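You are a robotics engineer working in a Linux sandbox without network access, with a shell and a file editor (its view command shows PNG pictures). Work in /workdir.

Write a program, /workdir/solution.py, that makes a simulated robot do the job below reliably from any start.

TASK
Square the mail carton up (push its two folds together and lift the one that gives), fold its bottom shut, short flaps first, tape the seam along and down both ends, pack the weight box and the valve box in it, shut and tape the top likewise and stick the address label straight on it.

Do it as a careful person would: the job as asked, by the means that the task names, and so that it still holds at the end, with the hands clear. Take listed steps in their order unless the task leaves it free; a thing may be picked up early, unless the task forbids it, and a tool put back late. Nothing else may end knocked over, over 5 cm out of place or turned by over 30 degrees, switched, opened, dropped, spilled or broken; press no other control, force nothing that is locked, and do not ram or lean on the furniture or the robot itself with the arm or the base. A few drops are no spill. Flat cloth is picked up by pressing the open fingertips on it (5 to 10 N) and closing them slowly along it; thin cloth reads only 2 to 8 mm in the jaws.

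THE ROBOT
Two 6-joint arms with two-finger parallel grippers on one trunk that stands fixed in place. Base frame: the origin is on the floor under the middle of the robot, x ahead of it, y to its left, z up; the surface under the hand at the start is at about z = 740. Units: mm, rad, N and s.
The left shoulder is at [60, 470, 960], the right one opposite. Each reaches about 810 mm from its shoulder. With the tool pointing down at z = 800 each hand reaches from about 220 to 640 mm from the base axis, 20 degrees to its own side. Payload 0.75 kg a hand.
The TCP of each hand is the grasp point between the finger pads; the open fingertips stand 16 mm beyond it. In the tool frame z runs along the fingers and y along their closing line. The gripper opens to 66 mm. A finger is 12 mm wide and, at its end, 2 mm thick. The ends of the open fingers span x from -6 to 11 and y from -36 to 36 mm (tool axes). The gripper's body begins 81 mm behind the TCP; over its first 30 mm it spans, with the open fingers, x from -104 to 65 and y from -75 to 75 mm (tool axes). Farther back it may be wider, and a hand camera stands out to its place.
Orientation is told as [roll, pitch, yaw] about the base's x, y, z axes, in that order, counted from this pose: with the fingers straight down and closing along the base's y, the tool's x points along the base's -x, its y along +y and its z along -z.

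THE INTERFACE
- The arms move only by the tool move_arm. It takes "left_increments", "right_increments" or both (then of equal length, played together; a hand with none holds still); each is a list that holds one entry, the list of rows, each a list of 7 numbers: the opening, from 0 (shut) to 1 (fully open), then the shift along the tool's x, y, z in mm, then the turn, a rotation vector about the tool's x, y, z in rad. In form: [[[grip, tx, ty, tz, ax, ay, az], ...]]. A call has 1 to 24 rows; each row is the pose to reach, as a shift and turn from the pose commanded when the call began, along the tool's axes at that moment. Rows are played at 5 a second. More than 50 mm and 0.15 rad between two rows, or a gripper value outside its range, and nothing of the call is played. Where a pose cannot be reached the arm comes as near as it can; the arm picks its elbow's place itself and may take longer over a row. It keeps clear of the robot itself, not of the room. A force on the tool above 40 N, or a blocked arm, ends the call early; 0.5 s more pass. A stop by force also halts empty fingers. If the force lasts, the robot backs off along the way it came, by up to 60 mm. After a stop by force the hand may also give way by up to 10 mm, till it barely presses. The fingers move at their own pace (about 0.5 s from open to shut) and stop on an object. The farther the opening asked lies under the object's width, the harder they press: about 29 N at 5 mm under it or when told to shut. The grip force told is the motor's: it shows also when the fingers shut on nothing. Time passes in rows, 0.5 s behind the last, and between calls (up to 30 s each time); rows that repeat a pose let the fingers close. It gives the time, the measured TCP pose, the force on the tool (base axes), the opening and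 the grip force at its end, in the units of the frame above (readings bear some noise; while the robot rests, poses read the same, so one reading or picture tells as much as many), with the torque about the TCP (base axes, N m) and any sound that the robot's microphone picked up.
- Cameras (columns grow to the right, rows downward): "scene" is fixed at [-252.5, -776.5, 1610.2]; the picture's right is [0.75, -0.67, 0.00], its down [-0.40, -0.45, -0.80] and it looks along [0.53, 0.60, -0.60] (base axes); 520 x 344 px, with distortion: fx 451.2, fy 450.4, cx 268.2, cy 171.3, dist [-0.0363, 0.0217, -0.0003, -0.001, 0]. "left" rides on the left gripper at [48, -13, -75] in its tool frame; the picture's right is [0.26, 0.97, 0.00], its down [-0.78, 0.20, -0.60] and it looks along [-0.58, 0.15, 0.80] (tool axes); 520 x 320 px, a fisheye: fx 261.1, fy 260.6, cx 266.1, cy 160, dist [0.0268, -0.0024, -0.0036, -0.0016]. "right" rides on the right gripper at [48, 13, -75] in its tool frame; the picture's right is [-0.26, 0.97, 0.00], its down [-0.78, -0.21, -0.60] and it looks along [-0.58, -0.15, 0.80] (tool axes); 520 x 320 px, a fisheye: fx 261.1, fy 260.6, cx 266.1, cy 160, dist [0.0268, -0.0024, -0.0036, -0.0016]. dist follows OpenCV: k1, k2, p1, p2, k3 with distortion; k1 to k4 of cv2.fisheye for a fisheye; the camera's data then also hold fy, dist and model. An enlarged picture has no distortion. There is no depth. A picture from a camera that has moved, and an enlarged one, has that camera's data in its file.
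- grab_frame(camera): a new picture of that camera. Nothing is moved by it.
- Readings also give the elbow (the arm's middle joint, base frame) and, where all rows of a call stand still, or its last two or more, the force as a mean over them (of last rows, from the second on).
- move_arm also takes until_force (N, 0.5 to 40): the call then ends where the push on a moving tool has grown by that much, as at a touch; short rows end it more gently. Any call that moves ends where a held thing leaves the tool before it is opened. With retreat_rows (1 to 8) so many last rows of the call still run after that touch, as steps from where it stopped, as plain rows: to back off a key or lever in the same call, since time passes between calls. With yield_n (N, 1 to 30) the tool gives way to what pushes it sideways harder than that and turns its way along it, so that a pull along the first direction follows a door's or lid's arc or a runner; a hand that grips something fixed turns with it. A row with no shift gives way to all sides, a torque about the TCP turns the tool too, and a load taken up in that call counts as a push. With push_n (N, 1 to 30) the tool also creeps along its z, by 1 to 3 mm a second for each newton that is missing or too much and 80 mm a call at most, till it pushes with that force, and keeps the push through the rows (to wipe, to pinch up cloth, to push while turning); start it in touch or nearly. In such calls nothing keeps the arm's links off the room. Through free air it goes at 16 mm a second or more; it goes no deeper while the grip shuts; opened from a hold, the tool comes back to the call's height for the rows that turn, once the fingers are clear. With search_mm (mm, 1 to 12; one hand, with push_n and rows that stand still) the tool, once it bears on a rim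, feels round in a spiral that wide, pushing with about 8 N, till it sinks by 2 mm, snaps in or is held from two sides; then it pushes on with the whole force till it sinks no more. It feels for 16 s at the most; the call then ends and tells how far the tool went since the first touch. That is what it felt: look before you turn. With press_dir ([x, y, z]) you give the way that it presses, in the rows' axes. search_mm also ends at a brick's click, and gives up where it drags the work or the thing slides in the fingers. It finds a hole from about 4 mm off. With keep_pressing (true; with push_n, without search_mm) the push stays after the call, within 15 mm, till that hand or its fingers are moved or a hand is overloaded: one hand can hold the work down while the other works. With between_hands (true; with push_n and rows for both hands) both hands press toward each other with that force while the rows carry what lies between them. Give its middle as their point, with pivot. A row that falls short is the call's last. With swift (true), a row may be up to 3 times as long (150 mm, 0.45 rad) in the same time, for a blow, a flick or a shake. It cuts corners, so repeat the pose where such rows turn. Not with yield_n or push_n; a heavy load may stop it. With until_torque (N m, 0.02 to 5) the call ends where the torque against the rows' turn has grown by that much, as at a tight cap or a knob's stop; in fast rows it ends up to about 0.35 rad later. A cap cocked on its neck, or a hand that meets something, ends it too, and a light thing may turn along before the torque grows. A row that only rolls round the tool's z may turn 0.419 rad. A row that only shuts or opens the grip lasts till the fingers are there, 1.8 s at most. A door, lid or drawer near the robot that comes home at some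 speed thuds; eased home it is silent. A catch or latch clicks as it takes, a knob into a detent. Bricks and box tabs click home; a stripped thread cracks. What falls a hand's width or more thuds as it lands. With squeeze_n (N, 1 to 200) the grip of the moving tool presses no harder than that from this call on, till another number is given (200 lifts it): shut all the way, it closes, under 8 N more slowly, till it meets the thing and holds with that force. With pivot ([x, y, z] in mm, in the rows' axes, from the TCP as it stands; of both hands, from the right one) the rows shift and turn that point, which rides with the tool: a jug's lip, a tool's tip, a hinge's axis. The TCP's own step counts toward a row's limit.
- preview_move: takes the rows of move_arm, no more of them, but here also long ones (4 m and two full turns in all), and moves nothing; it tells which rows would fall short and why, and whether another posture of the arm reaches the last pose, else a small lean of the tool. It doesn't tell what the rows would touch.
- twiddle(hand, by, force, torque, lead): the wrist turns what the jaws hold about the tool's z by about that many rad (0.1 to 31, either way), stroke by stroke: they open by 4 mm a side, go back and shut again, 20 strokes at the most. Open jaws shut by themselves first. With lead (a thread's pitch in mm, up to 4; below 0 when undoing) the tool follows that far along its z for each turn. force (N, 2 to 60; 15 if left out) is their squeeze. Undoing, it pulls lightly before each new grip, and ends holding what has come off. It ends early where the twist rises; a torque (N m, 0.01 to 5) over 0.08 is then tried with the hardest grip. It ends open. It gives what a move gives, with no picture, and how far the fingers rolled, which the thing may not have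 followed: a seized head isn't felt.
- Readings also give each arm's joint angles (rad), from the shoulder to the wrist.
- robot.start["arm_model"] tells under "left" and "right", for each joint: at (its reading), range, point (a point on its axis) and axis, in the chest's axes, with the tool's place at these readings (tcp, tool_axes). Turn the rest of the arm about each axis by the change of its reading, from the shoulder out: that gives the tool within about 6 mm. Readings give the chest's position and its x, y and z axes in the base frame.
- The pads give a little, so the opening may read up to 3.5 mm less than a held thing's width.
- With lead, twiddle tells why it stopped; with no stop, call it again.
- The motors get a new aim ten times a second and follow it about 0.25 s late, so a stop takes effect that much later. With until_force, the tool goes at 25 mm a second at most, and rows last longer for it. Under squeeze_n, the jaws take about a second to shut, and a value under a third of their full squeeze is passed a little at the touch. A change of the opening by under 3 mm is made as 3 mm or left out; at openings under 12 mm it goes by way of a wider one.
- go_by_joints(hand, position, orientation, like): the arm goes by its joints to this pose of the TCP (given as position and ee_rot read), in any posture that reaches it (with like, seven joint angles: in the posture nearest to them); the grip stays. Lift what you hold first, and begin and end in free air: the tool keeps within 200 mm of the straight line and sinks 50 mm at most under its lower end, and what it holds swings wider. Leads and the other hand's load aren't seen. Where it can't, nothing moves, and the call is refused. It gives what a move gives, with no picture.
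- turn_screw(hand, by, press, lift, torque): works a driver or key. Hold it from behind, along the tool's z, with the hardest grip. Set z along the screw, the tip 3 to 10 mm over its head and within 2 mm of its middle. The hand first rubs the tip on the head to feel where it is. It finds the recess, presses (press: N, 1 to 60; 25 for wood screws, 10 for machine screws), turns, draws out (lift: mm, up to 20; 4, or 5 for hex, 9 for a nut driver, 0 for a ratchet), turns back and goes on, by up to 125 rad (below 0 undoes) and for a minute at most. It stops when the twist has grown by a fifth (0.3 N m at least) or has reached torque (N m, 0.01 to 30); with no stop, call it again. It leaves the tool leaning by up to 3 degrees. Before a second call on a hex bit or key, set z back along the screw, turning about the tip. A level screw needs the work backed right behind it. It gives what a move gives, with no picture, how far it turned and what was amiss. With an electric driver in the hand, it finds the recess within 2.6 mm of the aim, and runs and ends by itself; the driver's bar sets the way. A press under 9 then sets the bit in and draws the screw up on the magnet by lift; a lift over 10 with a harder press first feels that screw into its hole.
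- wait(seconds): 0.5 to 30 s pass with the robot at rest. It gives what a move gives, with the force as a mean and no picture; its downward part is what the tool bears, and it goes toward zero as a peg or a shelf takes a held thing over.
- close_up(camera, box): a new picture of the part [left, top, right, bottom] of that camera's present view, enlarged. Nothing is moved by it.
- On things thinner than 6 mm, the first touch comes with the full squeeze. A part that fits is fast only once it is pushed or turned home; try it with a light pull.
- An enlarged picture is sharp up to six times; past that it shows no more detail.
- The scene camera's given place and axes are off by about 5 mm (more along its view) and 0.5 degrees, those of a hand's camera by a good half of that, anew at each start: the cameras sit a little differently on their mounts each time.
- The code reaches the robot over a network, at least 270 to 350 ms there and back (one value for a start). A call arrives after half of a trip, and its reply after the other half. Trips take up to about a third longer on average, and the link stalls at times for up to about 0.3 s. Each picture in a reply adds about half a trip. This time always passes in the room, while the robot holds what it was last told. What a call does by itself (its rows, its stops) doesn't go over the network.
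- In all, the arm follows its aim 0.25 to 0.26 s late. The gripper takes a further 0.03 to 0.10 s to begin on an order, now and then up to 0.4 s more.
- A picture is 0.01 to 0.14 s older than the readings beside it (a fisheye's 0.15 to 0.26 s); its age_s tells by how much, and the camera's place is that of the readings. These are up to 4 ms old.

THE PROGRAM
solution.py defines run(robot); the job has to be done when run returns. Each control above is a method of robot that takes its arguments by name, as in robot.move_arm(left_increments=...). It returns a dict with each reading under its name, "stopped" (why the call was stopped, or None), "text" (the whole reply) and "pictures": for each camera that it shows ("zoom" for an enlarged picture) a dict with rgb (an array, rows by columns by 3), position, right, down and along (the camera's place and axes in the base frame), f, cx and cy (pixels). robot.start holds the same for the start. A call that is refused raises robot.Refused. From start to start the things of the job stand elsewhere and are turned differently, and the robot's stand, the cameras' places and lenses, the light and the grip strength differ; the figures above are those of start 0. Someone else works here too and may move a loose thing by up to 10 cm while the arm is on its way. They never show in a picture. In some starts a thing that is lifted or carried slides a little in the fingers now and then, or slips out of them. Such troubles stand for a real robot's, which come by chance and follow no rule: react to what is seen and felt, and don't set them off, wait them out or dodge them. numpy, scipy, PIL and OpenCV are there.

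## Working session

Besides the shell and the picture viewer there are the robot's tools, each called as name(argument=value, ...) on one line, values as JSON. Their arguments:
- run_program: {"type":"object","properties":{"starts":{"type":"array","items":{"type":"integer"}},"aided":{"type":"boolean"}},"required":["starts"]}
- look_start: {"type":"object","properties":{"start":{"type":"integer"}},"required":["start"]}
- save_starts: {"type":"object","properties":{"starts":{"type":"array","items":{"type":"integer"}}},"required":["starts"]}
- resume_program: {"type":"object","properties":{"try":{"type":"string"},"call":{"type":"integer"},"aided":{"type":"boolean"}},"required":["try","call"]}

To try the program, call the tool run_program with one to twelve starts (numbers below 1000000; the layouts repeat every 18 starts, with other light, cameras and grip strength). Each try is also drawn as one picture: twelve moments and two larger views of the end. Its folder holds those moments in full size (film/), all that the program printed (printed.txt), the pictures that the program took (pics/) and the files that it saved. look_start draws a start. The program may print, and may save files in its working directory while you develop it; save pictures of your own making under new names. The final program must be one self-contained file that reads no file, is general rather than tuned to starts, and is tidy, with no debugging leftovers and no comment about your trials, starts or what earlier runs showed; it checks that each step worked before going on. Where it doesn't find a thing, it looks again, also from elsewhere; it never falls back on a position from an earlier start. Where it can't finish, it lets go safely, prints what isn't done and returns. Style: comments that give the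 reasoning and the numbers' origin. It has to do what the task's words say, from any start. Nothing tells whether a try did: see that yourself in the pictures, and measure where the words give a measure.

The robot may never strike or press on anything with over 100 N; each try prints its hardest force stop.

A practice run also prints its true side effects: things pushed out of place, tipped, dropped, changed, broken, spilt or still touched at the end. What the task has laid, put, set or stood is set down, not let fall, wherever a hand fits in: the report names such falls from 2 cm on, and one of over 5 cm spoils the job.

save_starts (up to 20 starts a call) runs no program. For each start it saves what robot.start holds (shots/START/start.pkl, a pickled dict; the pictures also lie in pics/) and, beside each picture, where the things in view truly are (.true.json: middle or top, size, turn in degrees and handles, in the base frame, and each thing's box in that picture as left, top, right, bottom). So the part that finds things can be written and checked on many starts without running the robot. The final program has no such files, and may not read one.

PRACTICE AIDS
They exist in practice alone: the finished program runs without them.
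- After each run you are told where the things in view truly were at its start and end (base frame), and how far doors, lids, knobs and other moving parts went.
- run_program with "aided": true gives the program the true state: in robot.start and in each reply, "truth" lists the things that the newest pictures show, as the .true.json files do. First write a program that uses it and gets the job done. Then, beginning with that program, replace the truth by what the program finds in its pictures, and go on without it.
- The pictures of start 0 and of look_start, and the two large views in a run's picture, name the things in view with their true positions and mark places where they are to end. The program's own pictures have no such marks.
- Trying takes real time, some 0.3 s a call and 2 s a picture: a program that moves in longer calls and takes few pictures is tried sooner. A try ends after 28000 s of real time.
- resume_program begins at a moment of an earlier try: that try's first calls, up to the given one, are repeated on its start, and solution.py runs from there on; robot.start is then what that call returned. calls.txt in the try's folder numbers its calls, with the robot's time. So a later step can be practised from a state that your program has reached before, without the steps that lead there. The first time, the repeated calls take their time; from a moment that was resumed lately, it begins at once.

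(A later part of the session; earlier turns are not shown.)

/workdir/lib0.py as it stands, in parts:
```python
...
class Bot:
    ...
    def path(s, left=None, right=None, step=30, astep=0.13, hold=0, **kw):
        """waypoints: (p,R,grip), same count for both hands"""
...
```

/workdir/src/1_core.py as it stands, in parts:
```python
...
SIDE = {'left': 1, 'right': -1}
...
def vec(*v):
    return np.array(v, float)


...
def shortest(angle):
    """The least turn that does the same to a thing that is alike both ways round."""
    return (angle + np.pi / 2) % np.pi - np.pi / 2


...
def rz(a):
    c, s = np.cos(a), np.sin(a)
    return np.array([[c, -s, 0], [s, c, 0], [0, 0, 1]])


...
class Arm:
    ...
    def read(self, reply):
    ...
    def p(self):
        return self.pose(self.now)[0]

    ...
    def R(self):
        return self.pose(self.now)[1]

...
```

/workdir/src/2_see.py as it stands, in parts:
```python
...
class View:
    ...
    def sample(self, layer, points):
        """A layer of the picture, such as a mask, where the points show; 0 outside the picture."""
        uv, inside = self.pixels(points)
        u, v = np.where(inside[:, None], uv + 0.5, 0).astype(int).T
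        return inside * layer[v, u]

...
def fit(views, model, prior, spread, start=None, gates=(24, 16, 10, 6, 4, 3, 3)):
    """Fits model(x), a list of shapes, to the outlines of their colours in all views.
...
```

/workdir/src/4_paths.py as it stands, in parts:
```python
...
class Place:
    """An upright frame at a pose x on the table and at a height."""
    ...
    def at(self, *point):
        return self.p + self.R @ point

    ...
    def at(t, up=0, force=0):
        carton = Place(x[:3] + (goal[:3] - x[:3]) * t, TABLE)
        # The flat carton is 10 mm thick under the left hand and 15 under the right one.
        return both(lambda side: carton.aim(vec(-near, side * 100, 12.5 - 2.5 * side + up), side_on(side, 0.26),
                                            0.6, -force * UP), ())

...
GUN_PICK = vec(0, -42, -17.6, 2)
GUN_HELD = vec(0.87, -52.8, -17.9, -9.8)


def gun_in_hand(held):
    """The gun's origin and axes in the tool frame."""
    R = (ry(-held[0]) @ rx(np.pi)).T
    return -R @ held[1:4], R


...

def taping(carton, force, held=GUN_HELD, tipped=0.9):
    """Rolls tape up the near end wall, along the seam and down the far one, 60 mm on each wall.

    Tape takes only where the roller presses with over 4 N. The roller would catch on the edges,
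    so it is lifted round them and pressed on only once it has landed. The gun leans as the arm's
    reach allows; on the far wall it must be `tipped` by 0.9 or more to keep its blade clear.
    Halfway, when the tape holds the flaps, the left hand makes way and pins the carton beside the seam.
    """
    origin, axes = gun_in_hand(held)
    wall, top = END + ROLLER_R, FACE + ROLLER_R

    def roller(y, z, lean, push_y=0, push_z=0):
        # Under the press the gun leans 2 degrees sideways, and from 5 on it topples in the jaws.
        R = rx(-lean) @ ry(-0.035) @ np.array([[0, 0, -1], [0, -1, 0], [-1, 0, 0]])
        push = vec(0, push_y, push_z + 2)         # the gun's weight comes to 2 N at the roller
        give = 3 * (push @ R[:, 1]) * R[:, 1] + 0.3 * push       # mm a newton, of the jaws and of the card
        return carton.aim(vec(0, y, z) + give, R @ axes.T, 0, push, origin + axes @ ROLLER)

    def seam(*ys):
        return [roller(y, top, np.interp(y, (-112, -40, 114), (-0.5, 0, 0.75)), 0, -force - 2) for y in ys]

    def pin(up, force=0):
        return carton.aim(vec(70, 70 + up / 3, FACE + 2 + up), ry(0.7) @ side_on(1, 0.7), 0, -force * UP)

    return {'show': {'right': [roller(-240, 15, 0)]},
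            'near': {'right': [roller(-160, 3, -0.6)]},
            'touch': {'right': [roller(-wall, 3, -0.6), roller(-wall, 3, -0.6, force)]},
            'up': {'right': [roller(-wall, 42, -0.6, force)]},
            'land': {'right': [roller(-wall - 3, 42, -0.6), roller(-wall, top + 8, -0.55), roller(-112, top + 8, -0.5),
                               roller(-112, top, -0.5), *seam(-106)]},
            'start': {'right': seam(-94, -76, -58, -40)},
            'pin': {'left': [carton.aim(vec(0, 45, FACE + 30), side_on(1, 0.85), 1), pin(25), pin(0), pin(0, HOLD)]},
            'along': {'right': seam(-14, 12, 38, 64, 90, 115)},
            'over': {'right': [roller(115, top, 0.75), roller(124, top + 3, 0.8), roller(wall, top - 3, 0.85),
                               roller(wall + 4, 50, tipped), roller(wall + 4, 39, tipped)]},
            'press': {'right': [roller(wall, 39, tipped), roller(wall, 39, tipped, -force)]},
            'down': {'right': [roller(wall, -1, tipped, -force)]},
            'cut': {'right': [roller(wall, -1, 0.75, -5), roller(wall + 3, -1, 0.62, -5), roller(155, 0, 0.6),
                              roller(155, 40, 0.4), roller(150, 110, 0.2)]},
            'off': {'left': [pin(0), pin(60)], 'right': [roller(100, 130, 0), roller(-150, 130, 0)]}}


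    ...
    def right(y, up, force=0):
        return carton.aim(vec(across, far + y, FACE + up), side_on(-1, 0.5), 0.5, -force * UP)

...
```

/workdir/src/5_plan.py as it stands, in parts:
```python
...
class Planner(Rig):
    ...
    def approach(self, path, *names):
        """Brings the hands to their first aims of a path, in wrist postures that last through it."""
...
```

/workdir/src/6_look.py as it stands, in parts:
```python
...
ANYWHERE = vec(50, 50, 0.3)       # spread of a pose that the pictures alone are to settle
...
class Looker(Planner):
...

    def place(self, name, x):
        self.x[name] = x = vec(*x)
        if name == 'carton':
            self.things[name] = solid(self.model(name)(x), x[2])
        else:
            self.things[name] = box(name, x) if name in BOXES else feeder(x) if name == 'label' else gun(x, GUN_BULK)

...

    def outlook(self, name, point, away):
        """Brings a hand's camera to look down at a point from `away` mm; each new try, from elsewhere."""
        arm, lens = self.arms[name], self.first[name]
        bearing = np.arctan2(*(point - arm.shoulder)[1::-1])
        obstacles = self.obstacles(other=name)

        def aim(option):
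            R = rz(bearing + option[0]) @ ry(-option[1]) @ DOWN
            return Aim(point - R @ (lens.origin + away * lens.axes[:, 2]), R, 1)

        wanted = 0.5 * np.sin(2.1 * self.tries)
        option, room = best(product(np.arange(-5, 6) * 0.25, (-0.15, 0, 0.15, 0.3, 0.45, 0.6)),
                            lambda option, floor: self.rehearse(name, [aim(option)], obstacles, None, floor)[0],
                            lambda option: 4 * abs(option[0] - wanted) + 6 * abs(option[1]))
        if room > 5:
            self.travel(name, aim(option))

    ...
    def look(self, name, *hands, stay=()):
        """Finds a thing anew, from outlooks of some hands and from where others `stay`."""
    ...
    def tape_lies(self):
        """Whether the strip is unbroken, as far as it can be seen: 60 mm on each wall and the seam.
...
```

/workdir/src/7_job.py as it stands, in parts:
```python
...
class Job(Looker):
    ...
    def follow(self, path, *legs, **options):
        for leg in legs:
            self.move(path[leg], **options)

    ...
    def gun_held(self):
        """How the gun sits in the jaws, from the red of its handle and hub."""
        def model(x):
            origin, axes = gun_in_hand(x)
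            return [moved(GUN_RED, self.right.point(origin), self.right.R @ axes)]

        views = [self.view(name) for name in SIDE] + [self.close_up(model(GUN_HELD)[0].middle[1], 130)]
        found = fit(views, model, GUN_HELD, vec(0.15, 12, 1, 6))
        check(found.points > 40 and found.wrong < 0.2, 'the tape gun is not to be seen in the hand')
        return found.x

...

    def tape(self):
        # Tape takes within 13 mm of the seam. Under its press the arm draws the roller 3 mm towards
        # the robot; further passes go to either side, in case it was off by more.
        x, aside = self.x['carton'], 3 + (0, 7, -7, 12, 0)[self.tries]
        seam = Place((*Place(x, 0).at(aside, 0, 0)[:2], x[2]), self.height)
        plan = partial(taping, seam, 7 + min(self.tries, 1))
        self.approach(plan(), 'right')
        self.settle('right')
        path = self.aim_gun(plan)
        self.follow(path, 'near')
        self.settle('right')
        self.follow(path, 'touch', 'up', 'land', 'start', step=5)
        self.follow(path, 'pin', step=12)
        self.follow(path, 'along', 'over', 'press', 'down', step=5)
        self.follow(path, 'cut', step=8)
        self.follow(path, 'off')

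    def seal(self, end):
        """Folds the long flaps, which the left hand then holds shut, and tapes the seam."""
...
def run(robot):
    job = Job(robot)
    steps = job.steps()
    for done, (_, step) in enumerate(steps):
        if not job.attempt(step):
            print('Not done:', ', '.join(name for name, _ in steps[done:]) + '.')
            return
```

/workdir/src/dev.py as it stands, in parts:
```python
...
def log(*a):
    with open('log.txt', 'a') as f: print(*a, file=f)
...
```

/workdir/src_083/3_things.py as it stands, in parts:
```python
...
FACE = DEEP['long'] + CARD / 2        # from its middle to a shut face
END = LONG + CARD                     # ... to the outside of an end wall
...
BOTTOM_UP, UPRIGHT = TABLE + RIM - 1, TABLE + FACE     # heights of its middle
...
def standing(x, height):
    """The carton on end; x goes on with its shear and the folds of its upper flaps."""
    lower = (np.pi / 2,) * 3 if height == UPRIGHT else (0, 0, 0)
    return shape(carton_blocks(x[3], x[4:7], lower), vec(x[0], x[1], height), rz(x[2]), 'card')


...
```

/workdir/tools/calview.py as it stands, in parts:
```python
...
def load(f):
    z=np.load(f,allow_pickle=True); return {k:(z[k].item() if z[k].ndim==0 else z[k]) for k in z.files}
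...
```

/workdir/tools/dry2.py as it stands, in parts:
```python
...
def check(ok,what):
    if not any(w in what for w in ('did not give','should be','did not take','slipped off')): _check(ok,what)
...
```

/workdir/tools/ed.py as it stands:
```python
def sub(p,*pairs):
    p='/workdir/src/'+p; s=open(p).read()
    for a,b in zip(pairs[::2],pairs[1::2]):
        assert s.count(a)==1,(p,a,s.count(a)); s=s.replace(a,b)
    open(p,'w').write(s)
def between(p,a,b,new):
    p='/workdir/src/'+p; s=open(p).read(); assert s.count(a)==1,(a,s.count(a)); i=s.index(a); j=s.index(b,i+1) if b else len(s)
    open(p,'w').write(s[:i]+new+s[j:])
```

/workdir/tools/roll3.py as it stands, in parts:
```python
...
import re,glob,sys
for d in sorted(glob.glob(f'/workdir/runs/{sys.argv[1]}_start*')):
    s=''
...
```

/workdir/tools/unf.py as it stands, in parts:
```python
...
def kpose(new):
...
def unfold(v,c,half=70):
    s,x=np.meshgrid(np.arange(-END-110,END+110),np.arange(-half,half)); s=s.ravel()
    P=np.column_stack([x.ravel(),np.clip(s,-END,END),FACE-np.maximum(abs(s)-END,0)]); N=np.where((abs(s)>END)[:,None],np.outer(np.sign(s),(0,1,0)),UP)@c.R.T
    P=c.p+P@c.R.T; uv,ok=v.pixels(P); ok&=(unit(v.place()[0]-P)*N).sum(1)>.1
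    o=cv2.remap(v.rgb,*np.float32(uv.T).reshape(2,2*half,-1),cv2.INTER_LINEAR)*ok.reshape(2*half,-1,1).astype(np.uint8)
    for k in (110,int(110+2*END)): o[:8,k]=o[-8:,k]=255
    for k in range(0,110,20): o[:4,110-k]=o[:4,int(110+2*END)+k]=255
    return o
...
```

```bash
cd /workdir; sed -n '/def tape_lies/,/def place/p' src/6_look.py; grep "grab.*tape_lies\|clos.*tape_lies" runs/086_start40/log.txt runs/086_start56/log.txt| cut -c1-60
```

```text
    def tape_lies(self):
        """Whether the strip is unbroken, as far as it can be seen: 60 mm on each wall and the seam.

        The tape's log ratio of blue to green is 0.16 or more under that of the card beside it.
        """
        carton = Place(self.x['carton'], self.height)
        self.outlook('right', carton.at(0, -190, 0), 330)
        carton = Place(self.look('carton', 'left', stay=('right',)), self.height)
        along = (np.arange(18) - 8.5) * 20.5
        normals = np.where(np.abs(along[:, None]) > END, np.outer(np.sign(along), carton.R[:, 1]), UP)

        def shade(view, *across):
            rows = []
            for x, shift in product(across, (-4, 4)):
                points = np.array([carton.at(x, np.clip(y, -END, END), FACE - max(abs(y) - END, 0))
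                                   for y in along + shift])
                ratio = view.sample(view.hue[..., 1], points)
                facing = (unit(view.place()[0] - points) * normals).sum(1) > 0.2
                rows.append(np.where(facing & (ratio < -0.15), ratio, np.nan))      # else something hides it
            return np.mean(rows, 0)

        contrast = np.fmin.reduce([shade(view, -13, 13) - np.fmax(shade(view, -42, -36), shade(view, 36, 42))
                                   for view in self.views])
        return (contrast < -0.08).sum() >= 12 and not (contrast >= -0.08).any()
```

```bash
cd /workdir && for s in 40 56; do grep -B5 "@ tape lies" runs/086_start$s/log.txt | grep "grab\|clos" | cut -d' ' -f1 | tr '\n' ' '; echo; done
```

```text
373 374 375 684 685 686 815 816 817 
301 302 303 635 636 637 
```

```bash
cd /workdir/tools && python3 unf.py 086_start40 373,374,375 086_start40 684,685,686 086_start40 815,816,817 086_start56 301,302,303 086_start56 635,636,637
```

```text
(no output)
```

View /workdir/pics/m.png

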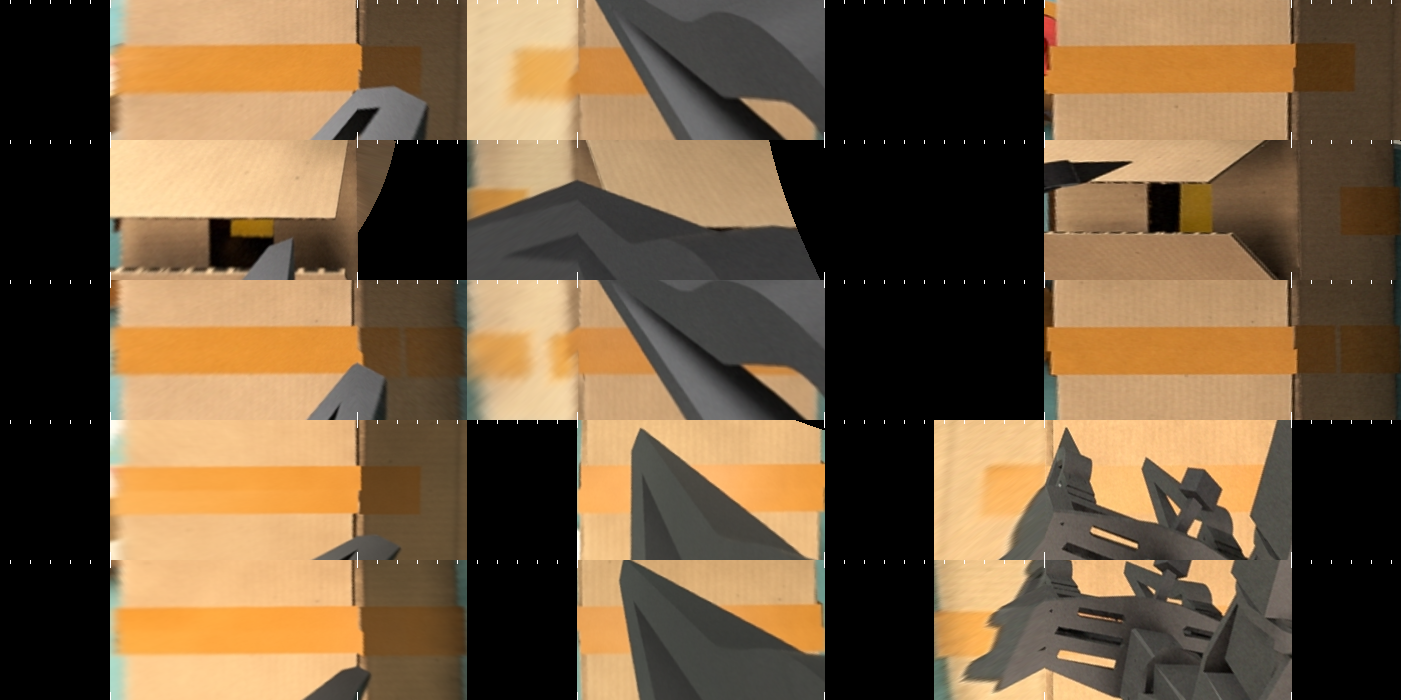

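```bash
cd /workdir/tools && cat > walls.py <<'EOF'
"""walls.py RUNGLOB : both end walls and the seam at each tape check that passed, from all views"""
from unf import *
import os
rows=[]
for d in sorted(glob.glob(f'/workdir/runs/{sys.argv[1]}')):
    L=open(d+'/log.txt').read().split('\n'); run=os.path.basename(d)
    for i,l in enumerate(L):
        if not l.startswith('@ tape lies') or 'None' in l or 'False' in l and len(sys.argv)<3: continue
        ns=[int(m.split()[0]) for m in L[i-9:i] if (' grab:' in m or ' clos:' in m) and 'tape_lies' in m]
        V,M,T=load(run,ns=ns); new={}
        for v in V: new.update(v.truth)
        try: p,R=kpose(new)
        except Exception: continue
        y=R[:,1]; x=np.r_[p[:2],shortest(np.arctan2(-y[0],y[1])),0,[1.57]*3]; h=UPRIGHT if p[2]<830 else BOTTOM_UP
        f=fit(V,lambda x:[standing(x,h)],x,np.r_[ANYWHERE,.05,.01,.01,.01]); U={v.cam:unfold(v,Place(f.x,h),32) for v in V}
        o=np.hstack([np.zeros((64,44,3),np.uint8),U['right'][:,35:135],U['scene'][:,35:135] if U['scene'][:,35:100].any() else U['scene'][:,-135:-35],U['left'][:,-135:-35]])
        cv2.putText(o,run[1:3]+run[-2:],(2,25),0,.45,(255,255,255)); cv2.putText(o,('top' if h==UPRIGHT else 'bot')+l[12],(2,45),0,.45,(255,255,255)); o[-2:]=0; o[:,[144,244]]=0; rows.append(o)
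rows+=[rows[0]*0]*(-len(rows)%4); cv2.imwrite('/workdir/pics/m.png',np.vstack([np.hstack(rows[i:i+4]) for i in range(0,len(rows),4)])[...,::-1])
EOF
python3 walls.py '08[346]_start*'
```

```text
(no output)
```

View /workdir/pics/m.png

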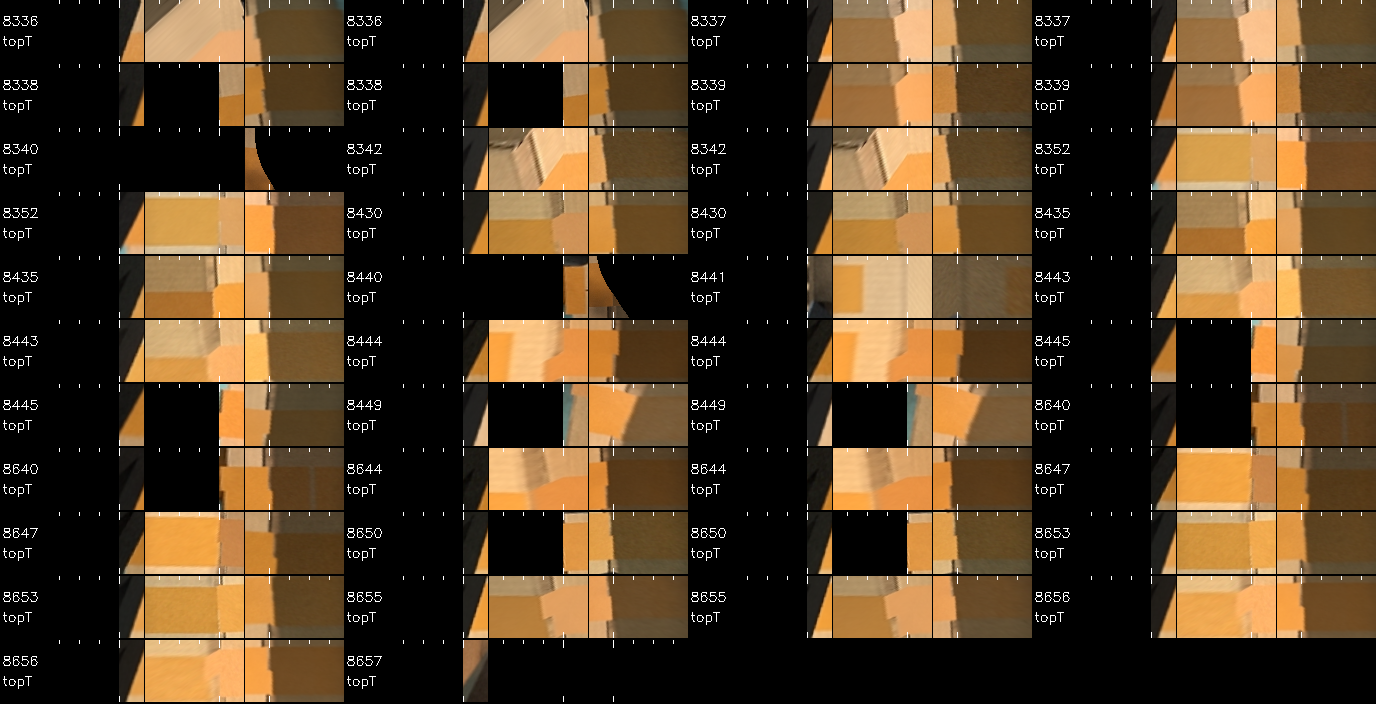

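```bash
cd /workdir/tools && sed -i "s/ns=\[int(m.split()\[0\]) for m in L\[i-9:i\].*/ns=[int(m.split()[0]) for m in L[i-9:i] if ' grab:' in m or ' clos:' in m][-3:]/" walls.py && python3 walls.py '08[346]_start*'
```

```text
(no output)
```

View /workdir/pics/m.png

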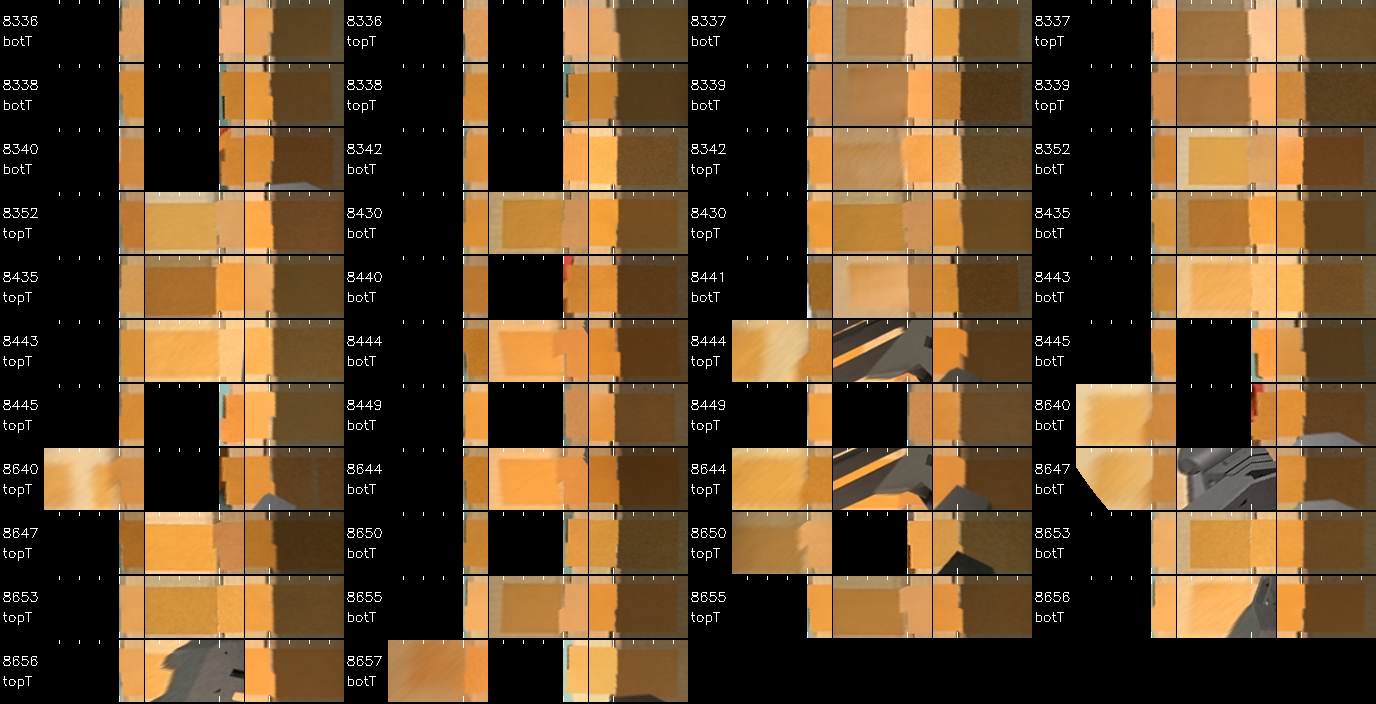

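```bash
cd /workdir && python3 - <<'EOF'
import sys; sys.path.insert(0,'tools')
from ed import *
sub('4_paths.py',"GUN_HELD = vec(0.87, -52.8, -17.9, -9.8)","GUN_HELD = vec(0.92, -51, -17.9, -3.7)",
"def taping(carton, force, held=GUN_HELD, tipped=0.9):","def taping(carton, held=GUN_HELD, tipped=0.95):",
"""    Tape takes only where the roller presses with over 4 N. The roller would catch on the edges,
    so it is lifted round them and pressed on only once it has landed. The gun leans as the arm's
    reach allows; on the far wall it must be `tipped` by 0.9 or more to keep its blade clear.
    Halfway, when the tape holds the flaps, the left hand makes way and pins the carton beside the seam.
""","""    The roller would catch on the edges, so it is lifted round them and pressed on only once it
    has landed. A press across the gun pries the jaws, so it leans towards each wall as far as the
    table and the arm's reach allow; `tipped` by less than 0.9, its blade would meet the far one.
    Halfway, when the tape holds the flaps, the left hand makes way and pins the carton beside the seam.
""",
"(-0.5, 0, 0.75)), 0, -force - 2)","(-0.5, 0, 0.75)), 0, -ROLL - 2)",
"def gun_in_hand(held):","def gun_in_hand(held):")
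between('4_paths.py',"            'near': {'right': [roller(-160","            'pin':","""            'near': {'right': [roller(-160, 5, -0.82)]},
            'up': {'right': [roller(-wall, 5, -0.82), roller(-wall, 5, -0.82, ROLL), roller(-wall, 42, -0.82, ROLL)]},
            'land': {'right': [roller(-wall - 4, 42, -0.82), roller(-wall - 2, top + 12, -0.65),
                               roller(-112, top + 12, -0.5), roller(-112, top, -0.5), *seam(-106, -91, -76)]},
            'start': {'right': seam(-58, -40)},
""")
sub('4_paths.py',"roller(wall, 39, tipped, -force)","roller(wall, 39, tipped, -ROLL)","roller(wall, -1, tipped, -force)","roller(wall, -1, tipped, -ROLL)",
"-17.9, -3.7)\n","-17.9, -3.7)\nROLL = 7          # N on the roller; tape takes from about 4 N on\n")
between('7_job.py',"    def tape(self):","        self.approach(plan(), 'right')","""    def tape(self):
        # Tape takes within 13 mm of the seam. Under its press the roller gives way by some 7 mm
        # towards the robot; further passes go to either side, in case it was off by more.
        x, aside = self.x['carton'], 7 + (0, 6, -7, 11, 0)[self.passes]
        plan = partial(taping, Place((*Place(x, 0).at(aside, 0, 0)[:2], x[2]), self.height))
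""")
sub('7_job.py',"""        self.follow(path, 'touch', 'up', 'land', 'start', step=5)
""","""        self.follow(path, 'up', 'land', step=5)
        check(self.right.gap < 23.8, 'the roller has caught on the edge')      # the jaws read 22 mm unless pried
        self.follow(path, 'start', step=5)
""","""        self.follow(path, 'cut', step=8)
        self.follow(path, 'off')
""","""        self.follow(path, 'cut', step=8)
        self.follow(path, 'off')
        self.passes += 1
""","vec(0.15, 12, 1, 6))","vec(0.03, 8, 1, 3))")
sub('6_look.py','''    def outlook(self, name, point, away):''','''    def outlook(self, name, point, away, bearing=None):''',
"""        bearing = np.arctan2(*(point - arm.shoulder)[1::-1])
        obstacles = self.obstacles(other=name)

        def aim(option):
            R = rz(bearing""","""        bearing = np.arctan2(*(point - arm.shoulder)[1::-1]) if bearing is None else bearing
        obstacles = self.obstacles(other=name)

        def aim(option):
            R = rz(bearing""")
EOF
grep -n "taping(\|tape_lies\|passes" src/*.py tools/dry2.py | cut -c1-170; sed -n 21,28p src/7_job.py; sed -n '/    def begin/,$p' src/7_job.py; sed -n '/    def work/,/    def squaring_room/p' src/7_job.py
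```

```text
src/4_paths.py:130:    """The points that the carton passes through between the hands, if it ends as `body`."""
src/4_paths.py:323:def taping(carton, held=GUN_HELD, tipped=0.95):
src/6_look.py:168:    def tape_lies(self):
src/7_job.py:175:            return [hold, taping(carton, 6), folding_long(carton, -30 if 'top' in stage else -3)]
src/7_job.py:284:        # The fold is only 7 mm high. Where the right fingertip passes over it, it tries again lower.
src/7_job.py:432:        # towards the robot; further passes go to either side, in case it was off by more.
src/7_job.py:433:        x, aside = self.x['carton'], 7 + (0, 6, -7, 11, 0)[self.passes]
src/7_job.py:447:        self.passes += 1
src/7_job.py:461:        check(self.tape_lies(), 'the tape did not take all along')
src/hook.py:37:    wrap('tape_lies',lambda r:log('@ tape lies',r))
tools/dry2.py:37:    def tape_lies(s): s.outlook('right',Place(s.x['carton'],s.height).at(0,-190,0),330); s.look('carton','left'); return True
class Job(Looker):
    def __init__(self, robot):
        super().__init__(robot)
        self.home = None          # the tape gun's own place
        self.laid = None          # where it was last seen or laid down, unless it has slipped since
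        self.packed = []
        self.skew = 0             # how far the left hand is turned on the label

    def begin(self):
        self.survey()
        self.home = self.laid = self.x['tape gun']

    def steps(self):
        return [('find the things', self.begin),
                ('put the boxes aside', self.clear_boxes),
                ('lay the carton out', self.lay_out),
                ('square the carton up', self.square_up),
                ('stand it on end', self.stand_up),
                ('fold the short bottom flaps', partial(self.fold_short, 'bottom')),
                ('shut and tape the bottom', partial(self.seal, 'bottom')),
                ('turn it upright', self.turn_over),
                ('spread the top flaps', self.spread),
                *[('pack the ' + name, partial(self.pack, name)) for name in BOXES],
                ('fold the short top flaps', partial(self.fold_short, 'top')),
                ('shut and tape the top', partial(self.seal, 'top')),
                ('stick the label on', self.stick_label),
                ('put the tape gun back', self.return_gun),
                ('see that the label sits straight', self.check_label),
                ('take the hands away', self.rest)]

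    def back_out(self, name):
        """Takes a hand back along its fingers, and up, until it is clear."""
        arm = self.arms[name]
        aims = [Aim(arm.p + far * unit(up * UP - arm.R[:, 2]), arm.R, arm.grip)
                for far, up in product((10, 50, 110, 190), (0.4, 1.5))]
        obstacles, load = self.obstacles(), self.loads[name].points if name in self.loads else None
        aim, room = best(aims, lambda aim, floor: self.rehearse(name, [aim], obstacles, load, floor)[0],
                         lambda aim: np.linalg.norm(aim.p - arm.p) / 30)
        self.move({name: aim}, step=12)

    def put_back(self, name):
        """Lays what a hand holds where it was taken from."""
        load = self.loads[name]
        if load.name == 'tape gun':
            return self.lay_gun(self.x['tape gun'])
        self.travel(name, load.taken._replace(p=load.taken.p + 60 * UP))
        self.move({name: load.taken}, step=5)
        self.let_go(name)
        self.move({name: load.taken._replace(grip=0.4 if load.name == 'label' else 1)}, hold=2)
        self.back_out(name)

    def recover(self, keep):
        """Puts down what is held, except the thing to `keep`, and brings both hands to rest.

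        Each part of that is tried even if the one before fails.
        """
        going_on = suppress(Exception)
        for name, load in list(self.loads.items()):
            arm = self.arms[name]
            if load.name != 'label' and arm.gap < 8:      # it has slipped out and lies below the hand
                self.x[load.name] = np.r_[arm.point(load.points.mean(0))[:2], self.x[load.name][2]]
                self.trail = {}
                self.let_go(name)
        with going_on:
            self.retrace()
        for name in ('right', 'left'):
            if name in self.loads and self.arms[name].grip > 0:
                self.let_go(name)
            with going_on:
                self.back_out(name)
        for name in [name for name, load in self.loads.items() if load.name != keep]:
            with going_on:
                self.put_back(name)
        for name in set(self.x) - {*self.packed, *(load.name for load in self.loads.values())}:
            self.place(name, self.x[name])
        with going_on:
            self.rest()

    def attempt(self, step):
        """Whether the step succeeded in one of its tries."""
        for self.tries in range(TRIES):
            try:
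                check(all(load.name == 'label' for load in self.loads.values()), 'a hand is not free')
                step()
                return True
            except Exception as trouble:      # whatever it is, the hands must not be left where they are
                print(f'Trouble: {trouble}.')
                self.recover(keep='label' if self.tries < TRIES - 1 else None)
        return False


def run(robot):
    job = Job(robot)
    steps = job.steps()
    for done, (_, step) in enumerate(steps):
        if not job.attempt(step):
            print('Not done:', ', '.join(name for name, _ in steps[done:]) + '.')
            return
    def work(self, stage, x):
        """The paths that a stage of the job takes with the carton at x."""
        carton = Place(x, UPRIGHT if 'top' in stage else BOTTOM_UP)
        hold = turning(x, x, (int('top' in stage),) * 2)
        if 'short' in stage:
            return [hold, folding_short(carton)] + [spreading(carton)] * ('top' in stage)
        if 'seal' in stage:
            return [hold, taping(carton, 6), folding_long(carton, -30 if 'top' in stage else -3)]
        return [hold]

    def landing(self, goal, height):
        """The carton's pose once it stands at the goal; if it was turned, its upper flaps are yet unfolded."""
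        return np.r_[goal, 0, self.x['carton'][4:] if height == self.height else np.zeros(3)]

    def station(self, stage, plan):
        """Where the stage has the most room, together with the path plan(goal) that leads there."""
        obstacles, height = self.obstacles('carton', 'tape gun'), UPRIGHT if 'top' in stage else BOTTOM_UP

        def room(goal, floor):
            ends, path = np.array([Place(goal, 0).at(0, y, 0) for y in (-LONG, LONG)]), plan(goal)
            value = on_plan(self.table, ends).min() - 10
            if value > floor:
                value = min(value, self.judge(self.work(stage, goal) + [only(path, 'turn', 'off')], obstacles, floor))
            if value > floor:
                value = min(value, self.clearance(swept(path, standing(self.landing(goal, height), height)), obstacles))
            return value

        return best(STATIONS, room, lambda goal: apart(goal, BAND) / 30)

    def handle(self, plan, goal, height):
        """Moves the carton between both hands along the path plan(x), to stand at the goal."""
        path, end = plan(self.x['carton']), self.landing(goal, height)
        room = self.room_for([path], swept(path, standing(end, height)))
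        if room(self.things['tape gun'], -np.inf) < min(6, self.judge([path], None)):
            self.take_gun()
            self.lay_gun(self.gun_place(room))
        path = self.close_in('carton', plan, *SIDE)
        self.follow(path, 'near', 'press', step=5)
        for leg, step in (('lift', 8), ('turn', 16), ('down', 6)):
            span = np.linalg.norm(self.left.point() - self.right.point())
            check(-9 < span - 2 * END < 20, 'the carton is not between the hands')
            self.follow(path, leg, step=step)
        self.trail = {}
        self.height = height
        self.place('carton', end)
        self.follow(path, 'off', step=10)

    def bring(self, stage):
        """Looks at the carton and, if the stage is short of room there, shifts it to a better place."""
        x = self.look('carton', *SIDE)
        room = self.judge(self.work(stage, x), self.obstacles('carton', 'tape gun'))
        if room < 10:
            turned = (int(self.height == UPRIGHT),) * 2
            goal, better = self.station(stage, lambda goal: turning(x, goal, turned))
            if better > room + 4:
                self.handle(lambda x: turning(x, goal, turned), goal, self.height)
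                x = self.look('carton', *SIDE)
        return Place(x, self.height)

    def squaring_room(self, x, shift, lean, obstacles, floor):
```

```bash
cd /workdir && python3 - <<'EOF'
import sys; sys.path.insert(0,'tools')
from ed import *
sub('7_job.py',"taping(carton, 6)","taping(carton)","[self.passes]","[self.passes[self.height]]","self.passes += 1","self.passes[self.height] += 1",
"        self.packed = []\n","        self.packed = []\n        self.passes = {BOTTOM_UP: 0, UPRIGHT: 0}      # of the tape gun, over each seam\n")
between('6_look.py',"    def tape_lies(self):","    def place(",'''    def tape_lies(self):
        """Whether the strip is unbroken along the seam and for 50 mm down each end wall."""
        carton = Place(self.x['carton'], self.height)
        for name, side in SIDE.items():
            self.outlook(name, carton.at(0, side * END, FACE), 240, self.x['carton'][2] - side * np.pi / 2)
        carton = Place(self.look('carton', stay=tuple(SIDE)), self.height)
        top = [carton.at(0, y, FACE) for y in np.arange(8 - END, END - 8, 2)]
        shades = [np.fmin(*(tape_shade(view, top, carton) for view in self.views[:2]))]
        for view, side in zip(self.views, SIDE.values()):
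            shades.append(tape_shade(view, [carton.at(0, side * END, FACE - z) for z in range(8, 51)], carton))
        # A narrow gap is blurred, and shows only as a paler line.
        return all(np.isfinite(shade).mean() > 0.7 and np.nanmax(shade) < min(-0.08, 0.55 * np.nanmedian(shade))
                   for shade in shades)

''')
EOF
grep -n "^def \|^class " src/6_look.py src/3_things.py; sed -n 1,14p src/6_look.py
```

```text
src/6_look.py:21:class Looker(Planner):
src/3_things.py:15:def carton_blocks(shear, upper=(0, 0, 0), lower=(0, 0, 0)):
src/3_things.py:35:def lying_middle(x):
src/3_things.py:44:def lying(x):
src/3_things.py:48:def flat(x):
src/3_things.py:52:def standing(x, height):
src/3_things.py:58:def solid(body, yaw):
src/3_things.py:68:def box(name, x, base=TABLE, less=0):
src/3_things.py:73:def box_seen(name, x, base=TABLE):
src/3_things.py:81:def label(x, z=LABEL_Z):
src/3_things.py:89:def pinching(skew):
src/3_things.py:94:def label_held(x):
src/3_things.py:105:def feeder(x):
src/3_things.py:122:def gun(x, part=GUN_RED):
src/3_things.py:130:def hand(name, grip):
# ---------------------------------------------------------------------------- the looking

# Postures to survey the table from. Two of each arm look along its own side. The others are spread
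# so that their pictures of the flat carton fix the arm's offsets to about 1.5 mm at the fingertips.
SURVEY = {
    'left': [(-0.08, -0.03, 1.66, -0.6, 1.52, -1.55), (-0.67, 0.19, 1.37, -0.51, 1.26, -2.08),
             (-0.96, 0.65, 1.15, -0.33, 0.49, -1.96), (-1.3, 0.66, 0.83, 0.32, 1.83, -1.08),
             (-1.46, 0.78, 1.06, 0.94, 1.06, 0.06), (-1.16, -0.15, 2.29, 0.59, 0.54, -0.83),
             (-0.51, 0.43, 1.68, -0.98, 1.27, -0.19), (-0.82, 0.79, 0.95, -0.75, 1.56, 1.01),
             (-0.78, 0.22, 2.02, -1.25, 0.48, 1.38)],
    'right': [(-0.55, -0.79, 2.49, 0.64, 0.98, -2.17), (0.4, 0.35, 1.75, 0.75, 1.72, -1.4),
              (1.18, 0.47, 1.37, -0.57, 1.35, -0.66), (1.39, -0.2, 2.41, -1.25, 0.89, -1.99),
              (0.78, 0.4, 1.54, -0.43, 1.66, 1.2), (-0.11, 0.12, 2.0, 0.2, 1.52, -0.02),
              (-0.52, -0.52, 2.38, 1.01, 1.27, 0.62), (-0.07, -0.1, 1.74, 0.59, 1.6, 1.42),Traceback (most recent call last):
  File "<stdin>", line 5, in <module>
  File "/workdir/tools/ed.py", line 7, in between
    p='/workdir/src/'+p; s=open(p).read(); assert s.count(a)==1,(a,s.count(a)); i=s.index(a); j=s.index(b,i+1) if b else len(s)
                                                                                                ~~~~~~~^^^^^^^
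ValueError: substring not found
```

```bash
cd /workdir && sed -n '188,$p' src/6_look.py && python3 - <<'EOF'
import sys; sys.path.insert(0,'tools')
from ed import *
between('6_look.py',"    def tape_lies(self):",None,'''    def tape_lies(self):
        """Whether the strip is unbroken along the seam and for 50 mm down each end wall."""
        carton = Place(self.x['carton'], self.height)
        for name, side in SIDE.items():
            self.outlook(name, carton.at(0, side * END, FACE), 240, self.x['carton'][2] - side * np.pi / 2)
        carton = Place(self.look('carton', stay=tuple(SIDE)), self.height)
        top = [carton.at(0, y, FACE) for y in np.arange(8 - END, END - 8, 2)]
        shades = [np.fmin(*(tape_shade(view, top, carton) for view in self.views[:2]))]
        for view, side in zip(self.views, SIDE.values()):
            shades.append(tape_shade(view, [carton.at(0, side * END, FACE - z) for z in range(8, 51)], carton))
        # A narrow gap is blurred, and shows only as a paler line.
        return all(np.isfinite(shade).mean() > 0.7 and np.nanmax(shade) < min(-0.08, 0.55 * np.nanmedian(shade))
                   for shade in shades)


def tape_shade(view, line, carton):
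    """By how much the log ratio of blue to green on a line differs from that of the card beside it.

    Tape gives -0.16 or less. Where a hand hides the card, there is no number.
    """
    def ratio(*across):
        points = np.vstack([line + x * carton.R[:, 0] for x in across])
        blue, light = (view.sample(view.hue[..., k], points).reshape(len(across), -1) for k in (1, 2))
        return np.where((blue < -0.15) | (light > 0.53), blue, np.nan).mean(0)

    return ratio(-14, -7, 0, 7, 14) - np.fmax(ratio(-44, -39, -34), ratio(34, 39, 44))

''')
EOF
cd tools && cat > u8.py <<'EOF'
"""u8.py RUNGLOB : tape shades at each check"""
from unf import *
import os,warnings; warnings.simplefilter('ignore')
for d in sorted(glob.glob(f'/workdir/runs/{sys.argv[1]}')):
    L=open(d+'/log.txt').read().split('\n'); run=os.path.basename(d); s=run[1:3]+run[-2:]
    for i,l in enumerate(L):
        if not l.startswith('@ tape lies') or 'None' in l: continue
        ns=[int(m.split()[0]) for m in L[i-9:i] if ' grab:' in m or ' clos:' in m][-3:]
        V,M,T=load(run,ns=ns); new={}
        for v in V: new.update(v.truth)
        try: p,R=kpose(new)
        except Exception: continue
        y=R[:,1]; x=np.r_[p[:2],shortest(np.arctan2(-y[0],y[1])),0,[1.57]*3]; h=UPRIGHT if p[2]<830 else BOTTOM_UP
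        c=Place(fit(V,lambda x:[standing(x,h)],x,np.r_[ANYWHERE,.05,.01,.01,.01]).x,h)
        top=[c.at(0,y,FACE) for y in np.arange(8-END,END-8,2)]
        S=[np.fmin(*(tape_shade(v,top,c) for v in V[:2]))]+[tape_shade(v,[c.at(0,k*END,FACE-z) for z in range(8,51)],c) for v,k in zip(V,(1,-1))]
        s+=' | '+l[12]+''.join(' %d%%:%d/%d'%(100*np.isfinite(a).mean(),-100*np.nanmax(a),-100*np.nanmedian(a)) if np.isfinite(a).any() else ' -' for a in S)
    print(s)
EOF
python3 u8.py '08[46]_start*'
```

```text
        contrast = np.fmin.reduce([shade(view, -13, 13) - np.fmax(shade(view, -42, -36), shade(view, 36, 42))
                                   for view in self.views])
        return (contrast < -0.08).sum() >= 12 and not (contrast >= -0.08).any()

8430 | T 100%:44/51 100%:36/38 93%:16/32 | T 100%:51/57 100%:34/37 100%:12/36
8435 | T 100%:41/48 100%:32/34 90%:16/31 | T 100%:24/49 100%:26/28 86%:3/10
8440 | T 100%:52/64 100%:44/46 100%:12/32 | F 100%:0/65 100%:32/34 100%:10/32 | F 100%:-1/53 100%:25/29 100%:0/1 | F 100%:0/60 100%:29/31 100%:11/42 | F 100%:0/65 100%:33/37 100%:12/34
8441 | T 100%:36/51 100%:40/46 97%:21/44
8443 | T 100%:23/32 100%:31/34 88%:18/33 | T 100%:15/30 100%:24/27 86%:10/30
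8444 | T 100%:46/60 100%:43/46 100%:16/45 | F 100%:56/61 100%:31/33 95%:-15/20 | T 100%:50/67 100%:24/27 100%:0/3
8445 | T 100%:22/35 100%:27/30 100%:11/33 | T 100%:17/36 100%:25/26 100%:9/24
8449 | T 100%:27/32 100%:34/36 88%:16/35 | T 100%:53/62 100%:18/20 83%:6/24
8640 | T 100%:43/64 100%:26/30 100%:33/38 | F 98%:0/1 100%:0/2 - | T 100%:41/66 100%:7/29 100%:2/16
8644 | T 100%:41/61 100%:39/43 95%:14/42 | T 100%:33/63 69%:20/26 100%:38/43
8647 | T 100%:32/51 100%:36/38 100%:21/28 | T 100%:58/64 100%:43/44 100%:13/38
8650 | T 100%:29/45 100%:27/31 93%:15/32 | T 100%:15/50 90%:17/22 100%:21/26
8653 | T 100%:33/49 100%:32/35 83%:6/11 | T 100%:33/58 100%:28/30 90%:2/12
8654
8655 | T 100%:24/55 100%:30/32 76%:-14/8 | T 100%:52/59 100%:29/31 100%:10/30
8656 | T 100%:30/47 100%:35/37 86%:0/10 | T 100%:40/57 100%:29/30 100%:3/16
8657 | T 100%:20/32 100%:26/28 100%:18/24
```

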